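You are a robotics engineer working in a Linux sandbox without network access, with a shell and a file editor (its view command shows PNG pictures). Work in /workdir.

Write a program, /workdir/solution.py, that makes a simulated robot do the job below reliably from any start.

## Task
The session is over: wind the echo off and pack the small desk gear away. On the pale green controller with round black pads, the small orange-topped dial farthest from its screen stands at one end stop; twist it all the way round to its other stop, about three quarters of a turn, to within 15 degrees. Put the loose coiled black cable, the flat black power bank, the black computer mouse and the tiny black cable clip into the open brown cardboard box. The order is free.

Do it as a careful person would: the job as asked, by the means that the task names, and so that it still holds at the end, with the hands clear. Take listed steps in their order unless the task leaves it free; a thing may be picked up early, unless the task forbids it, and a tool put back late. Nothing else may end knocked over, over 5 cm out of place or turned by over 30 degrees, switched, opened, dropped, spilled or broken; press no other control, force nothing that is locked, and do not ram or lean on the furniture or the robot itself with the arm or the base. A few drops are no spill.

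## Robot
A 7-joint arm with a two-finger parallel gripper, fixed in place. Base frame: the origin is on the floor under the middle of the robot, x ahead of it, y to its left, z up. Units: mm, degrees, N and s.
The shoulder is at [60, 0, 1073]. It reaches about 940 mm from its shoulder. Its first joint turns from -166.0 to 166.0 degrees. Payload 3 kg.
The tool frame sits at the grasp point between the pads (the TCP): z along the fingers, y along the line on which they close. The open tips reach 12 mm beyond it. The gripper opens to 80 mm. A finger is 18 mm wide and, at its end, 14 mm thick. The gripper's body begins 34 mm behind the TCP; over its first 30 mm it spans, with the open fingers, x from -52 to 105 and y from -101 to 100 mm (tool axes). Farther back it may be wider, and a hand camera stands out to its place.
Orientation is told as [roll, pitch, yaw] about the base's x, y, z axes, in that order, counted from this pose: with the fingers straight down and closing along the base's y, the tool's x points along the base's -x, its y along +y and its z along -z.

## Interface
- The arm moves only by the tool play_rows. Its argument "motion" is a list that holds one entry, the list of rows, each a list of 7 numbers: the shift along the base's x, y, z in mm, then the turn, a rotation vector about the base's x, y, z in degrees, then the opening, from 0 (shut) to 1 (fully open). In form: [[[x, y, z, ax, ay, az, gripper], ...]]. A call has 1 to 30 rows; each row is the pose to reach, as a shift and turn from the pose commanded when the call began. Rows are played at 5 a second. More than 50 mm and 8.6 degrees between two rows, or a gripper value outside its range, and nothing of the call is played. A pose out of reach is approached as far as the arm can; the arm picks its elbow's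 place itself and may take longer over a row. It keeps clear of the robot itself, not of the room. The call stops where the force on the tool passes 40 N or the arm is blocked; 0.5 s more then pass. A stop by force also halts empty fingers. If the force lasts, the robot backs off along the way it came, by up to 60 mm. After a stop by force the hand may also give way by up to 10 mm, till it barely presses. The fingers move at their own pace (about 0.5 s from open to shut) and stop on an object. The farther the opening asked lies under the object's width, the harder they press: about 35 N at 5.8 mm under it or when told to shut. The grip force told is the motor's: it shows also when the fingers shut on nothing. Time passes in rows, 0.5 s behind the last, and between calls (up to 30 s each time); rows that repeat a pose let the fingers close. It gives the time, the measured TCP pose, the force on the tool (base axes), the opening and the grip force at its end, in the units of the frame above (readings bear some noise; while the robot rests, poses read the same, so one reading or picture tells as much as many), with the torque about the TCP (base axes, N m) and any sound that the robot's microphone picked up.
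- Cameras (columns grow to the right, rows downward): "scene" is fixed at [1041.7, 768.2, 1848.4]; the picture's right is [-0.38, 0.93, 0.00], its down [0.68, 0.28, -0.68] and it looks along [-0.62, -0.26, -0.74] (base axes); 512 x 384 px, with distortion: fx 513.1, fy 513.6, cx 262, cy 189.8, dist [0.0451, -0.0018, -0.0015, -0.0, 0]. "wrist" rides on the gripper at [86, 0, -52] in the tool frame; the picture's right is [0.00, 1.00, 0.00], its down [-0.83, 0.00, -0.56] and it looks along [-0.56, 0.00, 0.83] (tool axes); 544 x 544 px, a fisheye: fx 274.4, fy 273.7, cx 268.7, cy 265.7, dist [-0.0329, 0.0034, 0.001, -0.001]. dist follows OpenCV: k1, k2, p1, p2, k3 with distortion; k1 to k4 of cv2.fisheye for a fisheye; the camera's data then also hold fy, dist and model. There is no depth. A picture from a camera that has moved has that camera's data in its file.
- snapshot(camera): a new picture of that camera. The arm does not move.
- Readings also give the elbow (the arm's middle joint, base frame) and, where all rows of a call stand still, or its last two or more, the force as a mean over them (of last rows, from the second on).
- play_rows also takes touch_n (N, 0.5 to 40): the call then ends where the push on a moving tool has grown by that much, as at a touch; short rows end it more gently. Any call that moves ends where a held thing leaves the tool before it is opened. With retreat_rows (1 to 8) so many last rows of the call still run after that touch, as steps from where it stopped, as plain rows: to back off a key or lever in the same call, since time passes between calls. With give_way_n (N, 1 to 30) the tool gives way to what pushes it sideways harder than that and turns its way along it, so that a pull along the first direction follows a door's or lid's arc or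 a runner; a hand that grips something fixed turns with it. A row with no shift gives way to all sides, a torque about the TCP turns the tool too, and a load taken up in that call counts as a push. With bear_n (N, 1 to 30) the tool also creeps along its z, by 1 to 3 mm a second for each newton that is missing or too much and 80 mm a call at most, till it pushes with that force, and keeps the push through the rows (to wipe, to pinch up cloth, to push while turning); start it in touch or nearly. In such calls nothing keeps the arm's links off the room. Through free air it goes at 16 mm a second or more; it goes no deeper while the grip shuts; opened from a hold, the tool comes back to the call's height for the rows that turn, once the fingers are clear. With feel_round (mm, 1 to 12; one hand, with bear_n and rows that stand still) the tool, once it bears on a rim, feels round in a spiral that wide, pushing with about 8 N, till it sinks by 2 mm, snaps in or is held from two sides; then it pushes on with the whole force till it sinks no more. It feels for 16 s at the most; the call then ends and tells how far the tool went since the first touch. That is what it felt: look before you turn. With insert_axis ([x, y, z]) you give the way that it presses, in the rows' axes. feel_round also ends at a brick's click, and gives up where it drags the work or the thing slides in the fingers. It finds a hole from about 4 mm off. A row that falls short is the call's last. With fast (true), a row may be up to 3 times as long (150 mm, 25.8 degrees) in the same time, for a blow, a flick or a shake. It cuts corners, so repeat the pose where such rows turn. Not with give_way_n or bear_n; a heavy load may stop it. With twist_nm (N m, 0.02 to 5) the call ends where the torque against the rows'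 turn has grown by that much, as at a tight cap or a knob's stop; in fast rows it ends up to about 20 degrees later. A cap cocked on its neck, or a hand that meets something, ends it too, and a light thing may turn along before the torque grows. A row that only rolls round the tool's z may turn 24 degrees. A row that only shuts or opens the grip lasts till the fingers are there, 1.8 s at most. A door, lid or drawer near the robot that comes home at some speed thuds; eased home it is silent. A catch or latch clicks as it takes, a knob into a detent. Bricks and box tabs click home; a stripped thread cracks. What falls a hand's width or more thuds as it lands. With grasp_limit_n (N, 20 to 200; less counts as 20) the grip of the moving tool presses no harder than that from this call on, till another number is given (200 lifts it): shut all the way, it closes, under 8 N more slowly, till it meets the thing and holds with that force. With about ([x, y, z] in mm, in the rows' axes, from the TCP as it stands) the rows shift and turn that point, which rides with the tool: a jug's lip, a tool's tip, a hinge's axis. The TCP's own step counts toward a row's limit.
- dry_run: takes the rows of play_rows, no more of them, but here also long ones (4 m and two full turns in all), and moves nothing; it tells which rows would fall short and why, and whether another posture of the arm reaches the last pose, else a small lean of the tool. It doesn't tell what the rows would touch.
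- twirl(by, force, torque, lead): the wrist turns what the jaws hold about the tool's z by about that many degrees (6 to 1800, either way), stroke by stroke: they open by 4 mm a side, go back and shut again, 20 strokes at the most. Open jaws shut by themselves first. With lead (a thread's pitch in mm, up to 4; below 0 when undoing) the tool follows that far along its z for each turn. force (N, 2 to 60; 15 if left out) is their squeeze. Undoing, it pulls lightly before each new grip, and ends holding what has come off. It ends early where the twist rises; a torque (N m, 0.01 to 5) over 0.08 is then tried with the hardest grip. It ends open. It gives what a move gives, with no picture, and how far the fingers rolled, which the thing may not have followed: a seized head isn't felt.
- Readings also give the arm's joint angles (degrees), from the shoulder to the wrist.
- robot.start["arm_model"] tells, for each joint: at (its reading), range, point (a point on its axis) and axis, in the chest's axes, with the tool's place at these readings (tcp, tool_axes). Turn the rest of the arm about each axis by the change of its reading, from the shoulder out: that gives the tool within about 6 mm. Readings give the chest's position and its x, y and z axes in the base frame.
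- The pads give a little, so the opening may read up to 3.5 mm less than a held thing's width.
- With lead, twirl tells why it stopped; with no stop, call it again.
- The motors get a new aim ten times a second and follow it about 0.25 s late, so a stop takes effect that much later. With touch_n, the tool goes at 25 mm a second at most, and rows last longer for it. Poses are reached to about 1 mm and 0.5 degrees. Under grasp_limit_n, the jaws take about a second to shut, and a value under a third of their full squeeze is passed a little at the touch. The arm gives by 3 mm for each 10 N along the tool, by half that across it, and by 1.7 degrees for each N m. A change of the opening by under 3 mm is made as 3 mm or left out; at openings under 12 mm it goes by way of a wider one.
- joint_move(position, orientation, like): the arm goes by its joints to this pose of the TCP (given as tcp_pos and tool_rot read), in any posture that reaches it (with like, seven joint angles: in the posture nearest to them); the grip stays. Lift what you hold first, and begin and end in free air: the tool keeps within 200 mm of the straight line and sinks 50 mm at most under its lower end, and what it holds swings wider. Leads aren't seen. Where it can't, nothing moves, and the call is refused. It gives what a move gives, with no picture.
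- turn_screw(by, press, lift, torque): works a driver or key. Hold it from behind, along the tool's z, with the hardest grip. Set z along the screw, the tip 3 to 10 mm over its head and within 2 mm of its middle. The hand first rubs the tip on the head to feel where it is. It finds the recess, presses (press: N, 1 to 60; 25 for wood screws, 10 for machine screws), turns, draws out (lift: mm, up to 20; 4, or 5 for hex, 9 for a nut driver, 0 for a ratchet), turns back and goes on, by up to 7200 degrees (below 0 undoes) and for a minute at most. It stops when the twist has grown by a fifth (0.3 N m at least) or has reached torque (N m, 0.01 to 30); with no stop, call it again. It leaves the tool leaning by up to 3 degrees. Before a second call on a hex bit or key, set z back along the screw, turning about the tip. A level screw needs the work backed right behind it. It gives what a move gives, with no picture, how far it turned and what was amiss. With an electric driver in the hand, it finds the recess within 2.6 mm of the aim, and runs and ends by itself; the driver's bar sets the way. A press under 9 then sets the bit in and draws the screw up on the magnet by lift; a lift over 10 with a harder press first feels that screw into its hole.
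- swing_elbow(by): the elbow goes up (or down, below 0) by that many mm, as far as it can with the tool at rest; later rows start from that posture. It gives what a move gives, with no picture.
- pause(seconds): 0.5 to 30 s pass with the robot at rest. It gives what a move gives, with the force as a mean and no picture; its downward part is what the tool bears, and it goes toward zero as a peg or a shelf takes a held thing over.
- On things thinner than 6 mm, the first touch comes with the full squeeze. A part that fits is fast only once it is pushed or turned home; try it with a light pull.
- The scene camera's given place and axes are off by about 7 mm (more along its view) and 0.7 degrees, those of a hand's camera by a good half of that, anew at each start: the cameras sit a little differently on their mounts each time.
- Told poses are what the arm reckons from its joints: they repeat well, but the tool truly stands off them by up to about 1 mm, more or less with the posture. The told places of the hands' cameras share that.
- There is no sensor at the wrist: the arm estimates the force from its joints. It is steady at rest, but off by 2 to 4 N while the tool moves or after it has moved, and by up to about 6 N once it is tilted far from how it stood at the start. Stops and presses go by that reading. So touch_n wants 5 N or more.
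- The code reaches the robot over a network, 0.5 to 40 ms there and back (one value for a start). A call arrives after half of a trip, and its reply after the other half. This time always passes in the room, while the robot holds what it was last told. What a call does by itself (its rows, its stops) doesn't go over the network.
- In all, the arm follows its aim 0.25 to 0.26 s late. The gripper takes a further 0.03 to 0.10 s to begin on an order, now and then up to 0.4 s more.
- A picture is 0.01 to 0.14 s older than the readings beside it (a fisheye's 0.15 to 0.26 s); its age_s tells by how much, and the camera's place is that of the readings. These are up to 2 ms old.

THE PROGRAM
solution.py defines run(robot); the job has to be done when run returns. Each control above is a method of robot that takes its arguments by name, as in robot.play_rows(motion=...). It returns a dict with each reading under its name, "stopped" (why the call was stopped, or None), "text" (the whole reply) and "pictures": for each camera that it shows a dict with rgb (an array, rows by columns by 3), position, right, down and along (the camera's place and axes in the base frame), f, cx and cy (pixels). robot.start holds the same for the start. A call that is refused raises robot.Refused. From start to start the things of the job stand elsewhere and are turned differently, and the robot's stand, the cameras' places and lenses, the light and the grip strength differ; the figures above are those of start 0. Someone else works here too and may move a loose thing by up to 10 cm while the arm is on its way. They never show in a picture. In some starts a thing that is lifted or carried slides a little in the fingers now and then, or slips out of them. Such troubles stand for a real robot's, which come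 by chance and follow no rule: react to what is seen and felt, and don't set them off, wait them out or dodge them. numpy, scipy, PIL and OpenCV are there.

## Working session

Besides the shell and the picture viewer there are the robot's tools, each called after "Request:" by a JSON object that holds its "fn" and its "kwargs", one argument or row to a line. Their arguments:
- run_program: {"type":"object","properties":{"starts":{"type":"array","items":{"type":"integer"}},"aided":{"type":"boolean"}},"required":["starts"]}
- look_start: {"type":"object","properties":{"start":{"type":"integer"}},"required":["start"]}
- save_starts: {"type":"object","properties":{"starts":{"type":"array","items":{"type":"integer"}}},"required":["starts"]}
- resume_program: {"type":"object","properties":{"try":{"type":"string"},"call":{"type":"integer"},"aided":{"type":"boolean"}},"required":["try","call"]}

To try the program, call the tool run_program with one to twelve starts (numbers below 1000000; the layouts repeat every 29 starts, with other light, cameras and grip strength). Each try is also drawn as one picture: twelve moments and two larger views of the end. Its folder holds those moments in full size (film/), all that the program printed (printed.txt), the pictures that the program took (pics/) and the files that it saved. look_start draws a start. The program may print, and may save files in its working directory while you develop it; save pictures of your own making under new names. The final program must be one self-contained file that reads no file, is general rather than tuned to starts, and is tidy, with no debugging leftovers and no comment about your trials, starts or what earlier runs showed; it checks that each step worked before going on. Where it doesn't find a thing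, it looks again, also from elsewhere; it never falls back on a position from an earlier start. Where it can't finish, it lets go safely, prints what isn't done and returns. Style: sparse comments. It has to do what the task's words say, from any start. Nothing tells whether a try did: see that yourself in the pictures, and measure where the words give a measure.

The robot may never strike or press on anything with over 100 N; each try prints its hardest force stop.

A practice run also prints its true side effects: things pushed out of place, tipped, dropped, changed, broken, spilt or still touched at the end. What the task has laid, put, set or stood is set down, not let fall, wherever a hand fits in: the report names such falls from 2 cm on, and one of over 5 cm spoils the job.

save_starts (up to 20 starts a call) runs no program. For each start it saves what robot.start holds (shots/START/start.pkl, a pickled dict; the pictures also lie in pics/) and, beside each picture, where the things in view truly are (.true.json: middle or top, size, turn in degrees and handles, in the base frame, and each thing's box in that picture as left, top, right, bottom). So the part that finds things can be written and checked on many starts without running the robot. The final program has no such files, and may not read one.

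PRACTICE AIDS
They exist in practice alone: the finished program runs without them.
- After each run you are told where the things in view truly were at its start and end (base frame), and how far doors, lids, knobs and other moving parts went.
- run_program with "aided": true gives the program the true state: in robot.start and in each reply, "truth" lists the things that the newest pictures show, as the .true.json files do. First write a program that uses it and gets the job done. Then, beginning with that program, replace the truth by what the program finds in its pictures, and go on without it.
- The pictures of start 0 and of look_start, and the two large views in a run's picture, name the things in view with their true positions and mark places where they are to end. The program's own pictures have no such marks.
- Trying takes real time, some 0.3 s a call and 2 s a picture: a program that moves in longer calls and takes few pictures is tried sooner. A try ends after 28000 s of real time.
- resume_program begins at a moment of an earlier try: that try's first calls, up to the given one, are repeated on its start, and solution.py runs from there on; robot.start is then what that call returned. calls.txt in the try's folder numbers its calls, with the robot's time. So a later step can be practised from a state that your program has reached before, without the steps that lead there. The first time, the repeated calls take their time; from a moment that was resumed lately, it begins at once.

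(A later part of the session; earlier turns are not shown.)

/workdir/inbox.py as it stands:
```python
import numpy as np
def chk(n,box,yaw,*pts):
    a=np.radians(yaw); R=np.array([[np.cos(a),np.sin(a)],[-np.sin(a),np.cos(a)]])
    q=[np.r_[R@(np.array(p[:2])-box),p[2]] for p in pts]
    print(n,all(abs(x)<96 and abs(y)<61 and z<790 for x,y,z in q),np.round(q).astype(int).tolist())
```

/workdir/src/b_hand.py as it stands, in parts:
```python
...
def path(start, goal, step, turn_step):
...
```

Request:
{"fn": "run_program", "kwargs": {
  "starts": [130,131,132,133,134,135,136,137]
}}

```text
start 130: the program ran to its end; ended at 308 s after 138 calls; force stops 0; side effects: none; picture: runs/021_start130/film.png
truly, at the start (base frame, mm): pad controller echo dial middle [669.0, -209.0, 768.0], turned to 270.0 degrees (shut 0.0, open 270.0); coiled cable middle [681.0, 207.0, 747.0], turned 118.0 degrees; tape box middle [535.0, 250.0, 771.0], turned -90.0 degrees; power bank middle [730.0, 320.0, 753.0], turned -90.0 degrees; computer mouse middle [497.0, 442.0, 761.0], turned 6.0 degrees; cable clip middle [807.0, 388.0, 751.0], turned 24.0 degrees; computer mouse scroll wheel middle [492.0, 469.0, 767.0], turned to -0.0 degrees (shut 0.0, open 360.0); pad controller rec key middle [501.0, 62.0, 762.0], slid to -0.0 (shut 0.0, open 2.0); pad controller stop key middle [496.0, 37.0, 762.0], slid to -0.0 (shut 0.0, open 2.0); pad controller pad one middle [564.0, 46.0, 762.0], slid to -0.0 (shut 0.0, open 2.0); pad controller play key middle [492.0, 11.0, 762.0], slid to -0.0 (shut 0.0, open 2.0); pad controller undo key middle [487.0, -14.0, 762.0], slid to -0.0 (shut 0.0, open 2.0)
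truly, at the end (base frame, mm): pad controller echo dial middle [669.0, -209.0, 768.0], turned to -0.0 degrees (shut 0.0, open 270.0); coiled cable middle [536.0, 203.0, 751.0], turned 33.0 degrees; tape box middle [535.0, 250.0, 771.0], turned -90.0 degrees; power bank middle [536.0, 218.0, 771.0], turned 0.0 degrees; computer mouse middle [535.0, 314.0, 765.0], turned 91.0 degrees; cable clip middle [489.0, 199.0, 769.0], turned 3.0 degrees; computer mouse scroll wheel middle [508.0, 311.0, 771.0], turned to -0.0 degrees (shut 0.0, open 360.0); charging pad middle [712.0, 500.0, 745.0], turned -90.0 degrees; midi keyboard middle g key middle [881.0, 407.0, 794.0], turned to -0.0 degrees (shut 0.0, open 3.0); midi keyboard middle a key middle [881.0, 384.0, 794.0], turned to -0.0 degrees (shut 0.0, open 3.0); midi keyboard middle d key middle [876.0, 478.0, 794.0], turned to -0.0 degrees (shut 0.0, open 3.0); midi keyboard middle f key middle [887.0, 432.0, 794.0], turned to -0.0 degrees (shut 0.0, open 3.0); midi keyboard middle b key middle [887.0, 359.0, 794.0], turned to -0.0 degrees (shut 0.0, open 3.0); midi keyboard high d key middle [876.0, 313.0, 794.0], turned to -0.0 degrees (shut 0.0, open 3.0); midi keyboard middle e key middle [888.0, 453.0, 794.0], turned to -0.0 degrees (shut 0.0, open 3.0); midi keyboard high c key middle [888.0, 338.0, 794.0], turned to -0.0 degrees (shut 0.0, open 3.0)
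truly, parts that move: pad controller echo dial turns from 0 (shut) to 270 (open) degrees: 270 at the start, -0 to 270 on the way, -0 at the end; computer mouse scroll wheel turns from 0 (shut) to 360 (open) degrees: -0 at the start, -0 to -0 on the way, -0 at the end; pad controller rec key slides from 0 (shut) to 2 (open) mm: -0 at the start, -0 to -0 on the way, -0 at the end; pad controller stop key slides from 0 (shut) to 2 (open) mm: -0 at the start, -0 to -0 on the way, -0 at the end; pad controller pad one slides from 0 (shut) to 2 (open) mm: -0 at the start, -0 to -0 on the way, -0 at the end; pad controller play key slides from 0 (shut) to 2 (open) mm: -0 at the start, -0 to -0 on the way, -0 at the end; pad controller undo key slides from 0 (shut) to 2 (open) mm: -0 at the start, -0 to -0 on the way, -0 at the end; pad controller pad thirteen slides from 0 (shut) to 2 (open) mm: -0 at the start, -0 to -0 on the way, -0 at the end

start 131: the program ran to its end; ended at 374 s after 173 calls; force stops 0; side effects: none; picture: runs/021_start131/film.png
truly, at the start (base frame, mm): pad controller echo dial middle [621.0, 326.0, 768.0], turned to 270.0 degrees (shut 0.0, open 270.0); coiled cable middle [321.0, 642.0, 747.0], turned -110.0 degrees; tape box middle [201.0, 555.0, 771.0], turned -45.0 degrees; power bank middle [290.0, 743.0, 753.0], turned -45.0 degrees; computer mouse middle [34.0, 728.0, 761.0], turned -76.0 degrees; cable clip middle [389.0, 742.0, 751.0], turned 169.0 degrees; pad controller rec key middle [310.0, 399.0, 762.0], slid to -0.0 (shut 0.0, open 2.0); pad controller stop key middle [325.0, 377.0, 762.0], slid to -0.0 (shut 0.0, open 2.0); pad controller play key middle [340.0, 356.0, 762.0], slid to -0.0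 (shut 0.0, open 2.0); pad controller undo key middle [355.0, 335.0, 762.0], slid to -0.0 (shut 0.0, open 2.0); pad controller pad one middle [366.0, 432.0, 762.0], slid to -0.0 (shut 0.0, open 2.0); pad controller save key middle [370.0, 313.0, 762.0], slid to -0.0 (shut 0.0, open 2.0); pad controller roll pad middle [389.0, 326.0, 762.0], slid to -0.0 (shut 0.0, open 2.0); pad controller pad two middle [395.0, 391.0, 762.0], slid to -0.0 (shut 0.0, open 2.0); pad controller copy key middle [385.0, 292.0, 762.0], slid to -0.0 (shut 0.0, open 2.0)
truly, at the end (base frame, mm): pad controller echo dial middle [620.0, 326.0, 768.0], turned to -0.0 degrees (shut 0.0, open 270.0); coiled cable middle [190.0, 566.0, 751.0], turned 170.0 degrees; tape box middle [203.0, 553.0, 771.0], turned -45.0 degrees; power bank middle [181.0, 573.0, 771.0], turned 45.0 degrees; computer mouse middle [250.0, 506.0, 765.0], turned -44.0 degrees; cable clip middle [225.0, 586.0, 769.0], turned 167.0 degrees; charging pad middle [150.0, 857.0, 745.0], turned -45.0 degrees; computer mouse scroll wheel middle [267.0, 527.0, 771.0], turned to 0.0 degrees (shut 0.0, open 360.0); computer keyboard right key middle [-49.0, 849.0, 747.0], slid to -0.0 (shut 0.0, open 2.0); computer keyboard up key middle [-37.0, 867.0, 748.0], slid to -0.0 (shut 0.0, open 2.0); midi keyboard middle a key middle [351.0, 894.0, 794.0], turned to -0.0 degrees (shut 0.0, open 3.0); midi keyboard middle g key middle [334.0, 911.0, 794.0], turned to -0.0 degrees (shut 0.0, open 3.0); computer keyboard close bracket key middle [-14.0, 902.0, 751.0], slid to -0.0 (shut 0.0, open 2.0); midi keyboard high d key middle [397.0, 841.0, 794.0], turned to -0.0 degrees (shut 0.0, open 3.0); computer keyboard enter key middle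 [-34.0, 890.0, 750.0], slid to -0.0 (shut 0.0, open 2.0); midi keyboard middle b key middle [373.0, 881.0, 794.0], turned to -0.0 degrees (shut 0.0, open 3.0)
truly, parts that move: pad controller echo dial turns from 0 (shut) to 270 (open) degrees: 270 at the start, -0 to 270 on the way, -0 at the end; pad controller rec key slides from 0 (shut) to 2 (open) mm: -0 at the start, -0 to -0 on the way, -0 at the end; pad controller stop key slides from 0 (shut) to 2 (open) mm: -0 at the start, -0 to -0 on the way, -0 at the end; pad controller play key slides from 0 (shut) to 2 (open) mm: -0 at the start, -0 to -0 on the way, -0 at the end; pad controller undo key slides from 0 (shut) to 2 (open) mm: -0 at the start, -0 to -0 on the way, -0 at the end; pad controller pad one slides from 0 (shut) to 2 (open) mm: -0 at the start, -0 to -0 on the way, -0 at the end; pad controller save key slides from 0 (shut) to 2 (open) mm: -0 at the start, -0 to -0 on the way, -0 at the end; pad controller roll pad slides from 0 (shut) to 2 (open) mm: -0 at the start, -0 to -0 on the way, -0 at the end

start 132: the program ran to its end; ended at 333 s after 150 calls; force stops 0; side effects: none; picture: runs/021_start132/film.png
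truly, at the start (base frame, mm): pad controller echo dial middle [619.0, -159.0, 768.0], turned to 270.0 degrees (shut 0.0, open 270.0); coiled cable middle [632.0, 224.0, 747.0], turned 159.0 degrees; tape box middle [485.0, 300.0, 771.0], turned -90.0 degrees; power bank middle [680.0, 370.0, 753.0], turned -90.0 degrees; computer mouse middle [488.0, 531.0, 761.0], turned 84.0 degrees; cable clip middle [735.0, 300.0, 751.0], turned -48.0 degrees; pad controller rec key middle [451.0, 112.0, 762.0], slid to -0.0 (shut 0.0, open 2.0); computer mouse scroll wheel middle [461.0, 531.0, 767.0], turned to -0.0 degrees (shut 0.0, open 360.0); pad controller stop key middle [446.0, 87.0, 762.0], slid to -0.0 (shut 0.0, open 2.0); pad controller pad one middle [514.0, 96.0, 762.0], slid to -0.0 (shut 0.0, open 2.0); pad controller play key middle [442.0, 61.0, 762.0], slid to -0.0 (shut 0.0, open 2.0); pad controller undo key middle [437.0, 36.0, 762.0], slid to -0.0 (shut 0.0, open 2.0); pad controller pad two middle [505.0, 47.0, 762.0], slid to -0.0 (shut 0.0, open 2.0); pad controller save key middle [433.0, 10.0, 762.0], slid to -0.0 (shut 0.0, open 2.0); pad controller pad six middle [555.0, 64.0, 762.0], slid to -0.0 (shut 0.0, open 2.0); pad controller roll pad middle [455.0, 5.0, 762.0], slid to -0.0 (shut 0.0, open 2.0)
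truly, at the end (base frame, mm): pad controller echo dial middle [619.0, -159.0, 768.0], turned to 0.0 degrees (shut 0.0, open 270.0); coiled cable middle [501.0, 332.0, 751.0], turned -78.0 degrees; tape box middle [485.0, 298.0, 771.0], turned -90.0 degrees; power bank middle [484.0, 329.0, 771.0], turned 0.0 degrees; computer mouse middle [481.0, 233.0, 765.0], turned 88.0 degrees; cable clip middle [522.0, 349.0, 769.0], turned -2.0 degrees; computer mouse scroll wheel middle [454.0, 231.0, 771.0], turned to -0.0 degrees (shut 0.0, open 360.0); pad controller pad one middle [514.0, 97.0, 762.0], slid to -0.0 (shut 0.0, open 2.0); pad controller rec key middle [451.0, 113.0, 762.0], slid to -0.0 (shut 0.0, open 2.0); pad controller stop key middle [446.0, 87.0, 762.0], slid to -0.0 (shut 0.0, open 2.0); pad controller pad eleven middle [605.0, 80.0, 762.0], slid to -0.0 (shut 0.0, open 2.0); pad controller pad six middle [555.0, 64.0, 762.0], slid to -0.0 (shut 0.0, open 2.0); pad controller pad two middle [505.0, 47.0, 762.0], slid to -0.0 (shut 0.0, open 2.0); pad controller play key middle [442.0, 62.0, 762.0], slid to -0.0 (shut 0.0, open 2.0); pad controller pad twelve middle [596.0, 31.0, 762.0], slid to -0.0 (shut 0.0, open 2.0); pad controller undo key middle [437.0, 36.0, 762.0], slid to -0.0 (shut 0.0, open 2.0)
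truly, parts that move: pad controller echo dial turns from 0 (shut) to 270 (open) degrees: 270 at the start, -0 to 270 on the way, 0 at the end; pad controller rec key slides from 0 (shut) to 2 (open) mm: -0 at the start, -0 to -0 on the way, -0 at the end; computer mouse scroll wheel turns from 0 (shut) to 360 (open) degrees: -0 at the start, -0 to -0 on the way, -0 at the end; pad controller stop key slides from 0 (shut) to 2 (open) mm: -0 at the start, -0 to -0 on the way, -0 at the end; pad controller pad one slides from 0 (shut) to 2 (open) mm: -0 at the start, -0 to -0 on the way, -0 at the end; pad controller play key slides from 0 (shut) to 2 (open) mm: -0 at the start, -0 to -0 on the way, -0 at the end; pad controller undo key slides from 0 (shut) to 2 (open) mm: -0 at the start, -0 to -0 on the way, -0 at the end; pad controller pad two slides from 0 (shut) to 2 (open) mm: -0 at the start, -0 to -0 on the way, -0 at the end

start 133: the program ran to its end; ended at 336 s after 152 calls; force stops 0; side effects: none; picture: runs/021_start133/film.png
truly, at the start (base frame, mm): pad controller echo dial middle [586.0, 290.0, 768.0], turned to 270.0 degrees (shut 0.0, open 270.0); coiled cable middle [319.0, 575.0, 747.0], turned -33.0 degrees; tape box middle [166.0, 520.0, 771.0], turned -45.0 degrees; power bank middle [255.0, 707.0, 753.0], turned -45.0 degrees; computer mouse middle [12.0, 685.0, 761.0], turned -88.0 degrees; cable clip middle [190.0, 741.0, 751.0], turned 138.0 degrees; computer mouse scroll wheel middle [39.0, 689.0, 767.0], turned to -0.0 degrees (shut 0.0, open 360.0); pad controller rec key middle [275.0, 363.0, 762.0], slid to -0.0 (shut 0.0, open 2.0); pad controller stop key middle [290.0, 342.0, 762.0], slid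 to -0.0 (shut 0.0, open 2.0); pad controller pad one middle [331.0, 396.0, 762.0], slid to -0.0 (shut 0.0, open 2.0); charging pad middle [115.0, 822.0, 745.0], turned -45.0 degrees
truly, at the end (base frame, mm): pad controller echo dial middle [585.0, 290.0, 768.0], turned to 0.0 degrees (shut 0.0, open 270.0); coiled cable middle [176.0, 499.0, 751.0], turned -47.0 degrees; tape box middle [166.0, 520.0, 771.0], turned -45.0 degrees; power bank middle [189.0, 499.0, 771.0], turned 45.0 degrees; computer mouse middle [118.0, 564.0, 765.0], turned -48.0 degrees; cable clip middle [146.0, 482.0, 769.0], turned 44.0 degrees; computer mouse scroll wheel middle [137.0, 584.0, 771.0], turned to -0.0 degrees (shut 0.0, open 360.0); charging pad middle [115.0, 822.0, 745.0], turned -45.0 degrees; computer keyboard up key middle [-72.0, 831.0, 748.0], slid to -0.0 (shut 0.0, open 2.0); computer keyboard right key middle [-84.0, 814.0, 747.0], slid to -0.0 (shut 0.0, open 2.0); midi keyboard middle g key middle [299.0, 875.0, 794.0], turned to -0.0 degrees (shut 0.0, open 3.0); computer keyboard close bracket key middle [-49.0, 867.0, 751.0], slid to -0.0 (shut 0.0, open 2.0); midi keyboard middle a key middle [316.0, 859.0, 794.0], turned to -0.0 degrees (shut 0.0, open 3.0); midi keyboard middle d key middle [246.0, 922.0, 794.0], turned to -0.0 degrees (shut 0.0, open 3.0); computer keyboard delete key middle [-37.0, 884.0, 753.0], slid to -0.0 (shut 0.0, open 2.0); midi keyboard middle f key middle [286.0, 898.0, 794.0], turned to -0.0 degrees (shut 0.0, open 3.0)
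truly, parts that move: pad controller echo dial turns from 0 (shut) to 270 (open) degrees: 270 at the start, -0 to 270 on the way, 0 at the end; computer mouse scroll wheel turns from 0 (shut) to 360 (open) degrees: -0 at the start, -0 to -0 on the way, -0 at the end; pad controller rec key slides from 0 (shut) to 2 (open) mm: -0 at the start, -0 to -0 on the way, -0 at the end; pad controller stop key slides from 0 (shut) to 2 (open) mm: -0 at the start, -0 to -0 on the way, -0 at the end; pad controller pad one slides from 0 (shut) to 2 (open) mm: -0 at the start, -0 to -0 on the way, -0 at the end; pad controller pad thirteen slides from 0 (shut) to 2 (open) mm: -0 at the start, -0 to -0 on the way, -0 at the end; pad controller pad eight slides from 0 (shut) to 2 (open) mm: -0 at the start, -0 to -0 on the way, -0 at the end; pad controller pad seven slides from 0 (shut) to 2 (open) mm: -0 at the start, -0 to -0 on the way, -0 at the end

start 134: the program ran to its end; ended at 356 s after 153 calls; force stops 0; side effects: none; picture: runs/021_start134/film.png
truly, at the start (base frame, mm): pad controller echo dial middle [621.0, 255.0, 768.0], turned to 270.0 degrees (shut 0.0, open 270.0); coiled cable middle [332.0, 535.0, 747.0], turned 128.0 degrees; tape box middle [202.0, 484.0, 771.0], turned -45.0 degrees; power bank middle [252.0, 646.0, 753.0], turned -56.0 degrees; computer mouse middle [108.0, 654.0, 761.0], turned -73.0 degrees; cable clip middle [349.0, 687.0, 751.0], turned 90.0 degrees; pad controller pad six middle [418.0, 367.0, 762.0], slid to -0.0 (shut 0.0, open 2.0); pad controller pad one middle [366.0, 361.0, 762.0], slid to -0.0 (shut 0.0, open 2.0); pad controller pad eleven middle [442.0, 414.0, 762.0], slid to -0.0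 (shut 0.0, open 2.0); pad controller pad two middle [395.0, 320.0, 762.0], slid to -0.0 (shut 0.0, open 2.0); pad controller pad twelve middle [470.0, 373.0, 762.0], slid to -0.0 (shut 0.0, open 2.0); pad controller pad seven middle [447.0, 326.0, 762.0], slid to -0.0 (shut 0.0, open 2.0); pad controller rec key middle [310.0, 328.0, 762.0], slid to -0.0 (shut 0.0, open 2.0); pad controller stop key middle [325.0, 306.0, 762.0], slid to -0.0 (shut 0.0, open 2.0); sampler bar key middle [561.0, 520.0, 806.0], slid to -0.0 (shut 0.0, open 2.0); sampler tempo wheel middle [542.0, 562.0, 814.0], turned to 90.0 degrees (shut 0.0, open 270.0)
truly, at the end (base frame, mm): pad controller echo dial middle [621.0, 255.0, 768.0], turned to 0.0 degrees (shut 0.0, open 270.0); coiled cable middle [181.0, 500.0, 751.0], turned 90.0 degrees; tape box middle [203.0, 483.0, 771.0], turned -45.0 degrees; power bank middle [182.0, 505.0, 771.0], turned -135.0 degrees; computer mouse middle [252.0, 439.0, 765.0], turned -45.0 degrees; cable clip middle [156.0, 476.0, 769.0], turned -137.0 degrees; charging pad middle [150.0, 786.0, 745.0], turned -45.0 degrees; midi keyboard middle g key middle [335.0, 840.0, 794.0], turned to -0.0 degrees (shut 0.0, open 3.0); midi keyboard middle d key middle [281.0, 886.0, 794.0], turned to -0.0 degrees (shut 0.0, open 3.0); midi keyboard middle a key middle [351.0, 823.0, 794.0], turned to -0.0 degrees (shut 0.0, open 3.0); midi keyboard middle f key middle [322.0, 862.0, 794.0], turned to -0.0 degrees (shut 0.0, open 3.0); midi keyboard middle e key middle [308.0, 877.0, 794.0], turned to -0.0 degrees (shut 0.0, open 3.0); midi keyboard middle b key middle [374.0, 810.0, 794.0], turned to -0.0 degrees (shut 0.0, open 3.0); midi keyboard high d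 key middle [398.0, 770.0, 794.0], turned to -0.0 degrees (shut 0.0, open 3.0); midi keyboard middle c key middle [272.0, 912.0, 794.0], turned to -0.0 degrees (shut 0.0, open 3.0); midi keyboard high c key middle [388.0, 796.0, 794.0], turned to -0.0 degrees (shut 0.0, open 3.0)
truly, parts that move: pad controller echo dial turns from 0 (shut) to 270 (open) degrees: 270 at the start, -0 to 270 on the way, 0 at the end; pad controller pad six slides from 0 (shut) to 2 (open) mm: -0 at the start, -0 to -0 on the way, -0 at the end; pad controller pad one slides from 0 (shut) to 2 (open) mm: -0 at the start, -0 to -0 on the way, -0 at the end; pad controller pad eleven slides from 0 (shut) to 2 (open) mm: -0 at the start, -0 to -0 on the way, -0 at the end; pad controller pad two slides from 0 (shut) to 2 (open) mm: -0 at the start, -0 to -0 on the way, -0 at the end; pad controller pad twelve slides from 0 (shut) to 2 (open) mm: -0 at the start, -0 to -0 on the way, -0 at the end; pad controller pad seven slides from 0 (shut) to 2 (open) mm: -0 at the start, -0 to -0 on the way, -0 at the end; pad controller rec key slides from 0 (shut) to 2 (open) mm: -0 at the start, -0 to -0 on the way, -0 at the end

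start 135: the program ran to its end; ended at 331 s after 143 calls; force stops 0; side effects: none; picture: runs/021_start135/film.png
truly, at the start (base frame, mm): pad controller echo dial middle [550.0, 255.0, 768.0], turned to 270.0 degrees (shut 0.0, open 270.0); coiled cable middle [271.0, 553.0, 747.0], turned 169.0 degrees; tape box middle [131.0, 484.0, 771.0], turned -45.0 degrees; power bank middle [182.0, 652.0, 753.0], turned 140.0 degrees; computer mouse middle [20.0, 652.0, 761.0], turned 55.0 degrees; cable clip middle [225.0, 742.0, 751.0], turned -96.0 degrees; pad controller pad twelve middle [400.0, 373.0, 762.0], slid to -0.0 (shut 0.0, open 2.0); pad controller pad seven middle [376.0, 326.0, 762.0], slid to -0.0 (shut 0.0, open 2.0); pad controller pad six middle [347.0, 367.0, 762.0], slid to -0.0 (shut 0.0, open 2.0); pad controller pad thirteen middle [428.0, 332.0, 762.0], slid to -0.0 (shut 0.0, open 2.0); pad controller pad eleven middle [371.0, 414.0, 762.0], slid to -0.0 (shut 0.0, open 2.0); pad controller pad eight middle [405.0, 285.0, 762.0], slid to -0.0 (shut 0.0, open 2.0); pad controller pad two middle [324.0, 320.0, 762.0], slid to -0.0 (shut 0.0, open 2.0); pad controller pad three middle [353.0, 279.0, 762.0], slid to -0.0 (shut 0.0, open 2.0); pad controller pitch dial middle [497.0, 331.0, 768.0], turned to 100.0 degrees (shut 0.0, open 270.0); pad controller pad fourteen middle [457.0, 291.0, 762.0], slid to -0.0 (shut 0.0, open 2.0)
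truly, at the end (base frame, mm): pad controller echo dial middle [550.0, 255.0, 768.0], turned to 0.0 degrees (shut 0.0, open 270.0); coiled cable middle [101.0, 505.0, 751.0], turned -35.0 degrees; tape box middle [132.0, 483.0, 771.0], turned -45.0 degrees; power bank middle [111.0, 506.0, 771.0], turned 45.0 degrees; computer mouse middle [177.0, 434.0, 765.0], turned 134.0 degrees; cable clip middle [70.0, 490.0, 769.0], turned 44.0 degrees; charging pad middle [79.0, 786.0, 745.0], turned -45.0 degrees; midi keyboard middle d key middle [211.0, 886.0, 794.0], turned to -0.0 degrees (shut 0.0, open 3.0); midi keyboard middle g key middle [264.0, 840.0, 794.0], turned to -0.0 degrees (shut 0.0, open 3.0); computer keyboard close bracket key middle [-84.0, 831.0, 751.0], slid to -0.0 (shut 0.0, open 2.0); midi keyboard middle f key middle [251.0, 862.0, 794.0], turned to -0.0 degrees (shut 0.0, open 3.0); midi keyboard middle a key middle [281.0, 823.0, 794.0], turned to -0.0 degrees (shut 0.0, open 3.0); midi keyboard middle e key middle [237.0, 877.0, 794.0], turned to -0.0 degrees (shut 0.0, open 3.0); computer keyboard up key middle [-108.0, 796.0, 748.0], slid to -0.0 (shut 0.0, open 2.0); computer keyboard delete key middle [-72.0, 849.0, 753.0], slid to -0.0 (shut 0.0, open 2.0); computer keyboard right key middle [-119.0, 779.0, 747.0], slid to -0.0 (shut 0.0, open 2.0)
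truly, parts that move: pad controller echo dial turns from 0 (shut) to 270 (open) degrees: 270 at the start, -0 to 270 on the way, 0 at the end; pad controller pad twelve slides from 0 (shut) to 2 (open) mm: -0 at the start, -0 to -0 on the way, -0 at the end; pad controller pad seven slides from 0 (shut) to 2 (open) mm: -0 at the start, -0 to -0 on the way, -0 at the end; pad controller pad six slides from 0 (shut) to 2 (open) mm: -0 at the start, -0 to -0 on the way, -0 at the end; pad controller pad thirteen slides from 0 (shut) to 2 (open) mm: -0 at the start, -0 to -0 on the way, -0 at the end; pad controller pad eleven slides from 0 (shut) to 2 (open) mm: -0 at the start, -0 to -0 on the way, -0 at the end; pad controller pad eight slides from 0 (shut) to 2 (open) mm: -0 at the start, -0 to -0 on the way, -0 at the end; pad controller pad two slides from 0 (shut) to 2 (open) mm: -0 at the start, -0 to -0 on the way, -0 at the end

start 136: the program ran to its end; ended at 355 s after 160 calls; force stops 0; side effects: none; picture: runs/021_start136/film.png
truly, at the start (base frame, mm): pad controller echo dial middle [621.0, 326.0, 768.0], turned to 270.0 degrees (shut 0.0, open 270.0); coiled cable middle [353.0, 629.0, 747.0], turned 45.0 degrees; tape box middle [202.0, 555.0, 771.0], turned -45.0 degrees; power bank middle [277.0, 720.0, 753.0], turned -80.0 degrees; computer mouse middle [36.0, 671.0, 761.0], turned -165.0 degrees; cable clip middle [200.0, 787.0, 751.0], turned -162.0 degrees; pad controller rec key middle [310.0, 398.0, 762.0], slid to -0.0 (shut 0.0, open 2.0); pad controller stop key middle [325.0, 377.0, 762.0], slid to -0.0 (shut 0.0, open 2.0); pad controller play key middle [340.0, 356.0, 762.0], slid to -0.0 (shut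 0.0, open 2.0); pad controller pad one middle [366.0, 432.0, 762.0], slid to -0.0 (shut 0.0, open 2.0); pad controller undo key middle [355.0, 335.0, 762.0], slid to -0.0 (shut 0.0, open 2.0); pad controller pad two middle [395.0, 391.0, 762.0], slid to -0.0 (shut 0.0, open 2.0); pad controller save key middle [370.0, 313.0, 762.0], slid to -0.0 (shut 0.0, open 2.0); pad controller pad six middle [418.0, 438.0, 762.0], slid to -0.0 (shut 0.0, open 2.0); pad controller roll pad middle [389.0, 326.0, 762.0], slid to -0.0 (shut 0.0, open 2.0); pad controller pad three middle [424.0, 350.0, 762.0], slid to -0.0 (shut 0.0, open 2.0)
truly, at the end (base frame, mm): pad controller echo dial middle [621.0, 326.0, 768.0], turned to 0.0 degrees (shut 0.0, open 270.0); coiled cable middle [217.0, 537.0, 751.0], turned -13.0 degrees; tape box middle [201.0, 555.0, 771.0], turned -45.0 degrees; power bank middle [222.0, 533.0, 771.0], turned -135.0 degrees; computer mouse middle [155.0, 602.0, 765.0], turned 136.0 degrees; cable clip middle [173.0, 530.0, 769.0], turned -45.0 degrees; computer mouse scroll wheel middle [138.0, 580.0, 771.0], turned to -0.0 degrees (shut 0.0, open 360.0); charging pad middle [150.0, 857.0, 745.0], turned -45.0 degrees; computer keyboard right key middle [-49.0, 849.0, 747.0], slid to -0.0 (shut 0.0, open 2.0); computer keyboard up key middle [-37.0, 867.0, 748.0], slid to -0.0 (shut 0.0, open 2.0); computer keyboard close bracket key middle [-13.0, 902.0, 751.0], slid to -0.0 (shut 0.0, open 2.0); midi keyboard middle a key middle [351.0, 894.0, 794.0], turned to -0.0 degrees (shut 0.0, open 3.0); midi keyboard middle g key middle [335.0, 911.0, 794.0], turned to -0.0 degrees (shut 0.0, open 3.0); computer keyboard enter key middle [-34.0, 890.0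, 750.0], slid to -0.0 (shut 0.0, open 2.0); computer keyboard delete key middle [-1.0, 919.0, 753.0], slid to -0.0 (shut 0.0, open 2.0); midi keyboard high d key middle [398.0, 841.0, 794.0], turned to -0.0 degrees (shut 0.0, open 3.0)
truly, parts that move: pad controller echo dial turns from 0 (shut) to 270 (open) degrees: 270 at the start, -0 to 270 on the way, 0 at the end; pad controller rec key slides from 0 (shut) to 2 (open) mm: -0 at the start, -0 to -0 on the way, -0 at the end; pad controller stop key slides from 0 (shut) to 2 (open) mm: -0 at the start, -0 to -0 on the way, -0 at the end; pad controller play key slides from 0 (shut) to 2 (open) mm: -0 at the start, -0 to -0 on the way, -0 at the end; pad controller pad one slides from 0 (shut) to 2 (open) mm: -0 at the start, -0 to -0 on the way, -0 at the end; pad controller undo key slides from 0 (shut) to 2 (open) mm: -0 at the start, -0 to -0 on the way, -0 at the end; pad controller pad two slides from 0 (shut) to 2 (open) mm: -0 at the start, -0 to -0 on the way, -0 at the end; pad controller save key slides from 0 (shut) to 2 (open) mm: -0 at the start, -0 to -0 on the way, -0 at the end

start 137: the program ran to its end; ended at 292 s after 133 calls; force stops 0; side effects: none; picture: runs/021_start137/film.png
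truly, at the start (base frame, mm): pad controller echo dial middle [619.0, -159.0, 768.0], turned to 270.0 degrees (shut 0.0, open 270.0); coiled cable middle [645.0, 245.0, 747.0], turned 0.0 degrees; tape box middle [485.0, 300.0, 771.0], turned -90.0 degrees; power bank middle [678.0, 345.0, 753.0], turned 66.0 degrees; computer mouse middle [462.0, 508.0, 761.0], turned 87.0 degrees; cable clip middle [637.0, 464.0, 751.0], turned -47.0 degrees; computer mouse scroll wheel middle [435.0, 507.0, 767.0], turned to 0.0 degrees (shut 0.0, open 360.0); pad controller rec key middle [451.0, 112.0, 762.0], slid to -0.0 (shut 0.0, open 2.0); pad controller stop key middle [446.0, 87.0, 762.0], slid to -0.0 (shut 0.0, open 2.0); charging pad middle [662.0, 550.0, 745.0], turned -90.0 degrees; pad controller pad one middle [514.0, 96.0, 762.0], slid to -0.0 (shut 0.0, open 2.0); computer keyboard right key middle [516.0, 685.0, 747.0], slid to -0.0 (shut 0.0, open 2.0); computer keyboard up key middle [537.0, 689.0, 748.0], slid to -0.0 (shut 0.0, open 2.0); pad controller play key middle [442.0, 61.0, 762.0], slid to -0.0 (shut 0.0, open 2.0); computer keyboard down key middle [512.0, 706.0, 747.0], slid to -0.0 (shut 0.0, open 2.0); computer keyboard slash key middle [533.0, 710.0, 748.0], slid to -0.0 (shut 0.0, open 2.0)
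truly, at the end (base frame, mm): pad controller echo dial middle [620.0, -159.0, 768.0], turned to 0.0 degrees (shut 0.0, open 270.0); coiled cable middle [484.0, 333.0, 751.0], turned -58.0 degrees; tape box middle [485.0, 299.0, 771.0], turned -90.0 degrees; power bank middle [485.0, 329.0, 771.0], turned 180.0 degrees; computer mouse middle [483.0, 233.0, 765.0], turned 89.0 degrees; cable clip middle [528.0, 292.0, 763.0], turned 180.0 degrees; charging pad middle [662.0, 550.0, 745.0], turned -90.0 degrees; computer keyboard up key middle [537.0, 689.0, 748.0], slid to -0.0 (shut 0.0, open 2.0); computer keyboard right key middle [516.0, 685.0, 747.0], slid to -0.0 (shut 0.0, open 2.0); computer keyboard close bracket key middle [578.0, 697.0, 751.0], slid to -0.0 (shut 0.0, open 2.0); midi keyboard middle g key middle [830.0, 457.0, 794.0], turned to -0.0 degrees (shut 0.0, open 3.0); midi keyboard middle d key middle [826.0, 528.0, 794.0], turned to -0.0 degrees (shut 0.0, open 3.0); midi keyboard middle a key middle [830.0, 434.0, 794.0], turned to -0.0 degrees (shut 0.0, open 3.0); computer keyboard delete key middle [599.0, 701.0, 753.0], slid to -0.0 (shut 0.0, open 2.0); midi keyboard middle f key middle [837.0, 482.0, 794.0], turned to -0.0 degrees (shut 0.0, open 3.0); computer keyboard enter key middle [556.0, 704.0, 750.0], slid to -0.0 (shut 0.0, open 2.0)
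truly, parts that move: pad controller echo dial turns from 0 (shut) to 270 (open) degrees: 270 at the start, -0 to 270 on the way, 0 at the end; computer mouse scroll wheel turns from 0 (shut) to 360 (open) degrees: 0 at the start, 0 to 0 on the way, 0 at the end; pad controller rec key slides from 0 (shut) to 2 (open) mm: -0 at the start, -0 to -0 on the way, -0 at the end; pad controller stop key slides from 0 (shut) to 2 (open) mm: -0 at the start, -0 to -0 on the way, -0 at the end; pad controller pad one slides from 0 (shut) to 2 (open) mm: -0 at the start, -0 to -0 on the way, -0 at the end; computer keyboard right key slides from 0 (shut) to 2 (open) mm: -0 at the start, -0 to -0 on the way, -0 at the end; computer keyboard up key slides from 0 (shut) to 2 (open) mm: -0 at the start, -0 to -0 on the way, -0 at the end; pad controller play key slides from 0 (shut) to 2 (open) mm: -0 at the start, -0 to -0 on the way, -0 at the end
```

```bash
cd /workdir; python - <<'EOF'
import sys; sys.path.insert(0,'/workdir')
from inbox import chk
chk(130,(535,250),-90,(536,203,751),(536,218,771),(535,314,765),(489,199,769))
chk(131,(203,553),-45,(190,566,751),(181,573,771),(250,506,765),(225,586,769))
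chk(132,(485,298),-90,(501,332,751),(484,329,771),(481,233,765),(522,349,769))
chk(133,(166,520),-45,(176,499,751),(189,499,771),(118,564,765),(146,482,769))
chk(134,(203,483),-45,(181,500,751),(182,505,771),(252,439,765),(156,476,769))
chk(135,(132,483),-45,(101,505,751),(111,506,771),(177,434,765),(70,490,769))
chk(136,(201,555),-45,(217,537,751),(222,533,771),(155,602,765),(173,530,769))
chk(137,(485,299),-90,(484,333,751),(485,329,771),(483,233,765),(528,292,763))
EOF
```

```text
130 True [[47, 1, 751], [32, 1, 771], [-64, 0, 765], [51, -46, 769]]
131 True [[-18, 0, 751], [-30, -1, 771], [66, 0, 765], [-8, 39, 769]]
132 True [[-34, 16, 751], [-31, -1, 771], [65, -4, 765], [-51, 37, 769]]
133 True [[22, -8, 751], [31, 1, 771], [-65, -3, 765], [13, -41, 769]]
134 True [[-28, -4, 751], [-30, 1, 771], [66, 4, 765], [-28, -38, 769]]
135 True [[-37, -6, 751], [-31, 1, 771], [66, -3, 765], [-49, -39, 769]]
136 True [[24, -1, 751], [30, -1, 771], [-66, 1, 765], [-2, -37, 769]]
137 True [[-34, -1, 751], [-30, 0, 771], [66, -2, 765], [7, 43, 763]]
```

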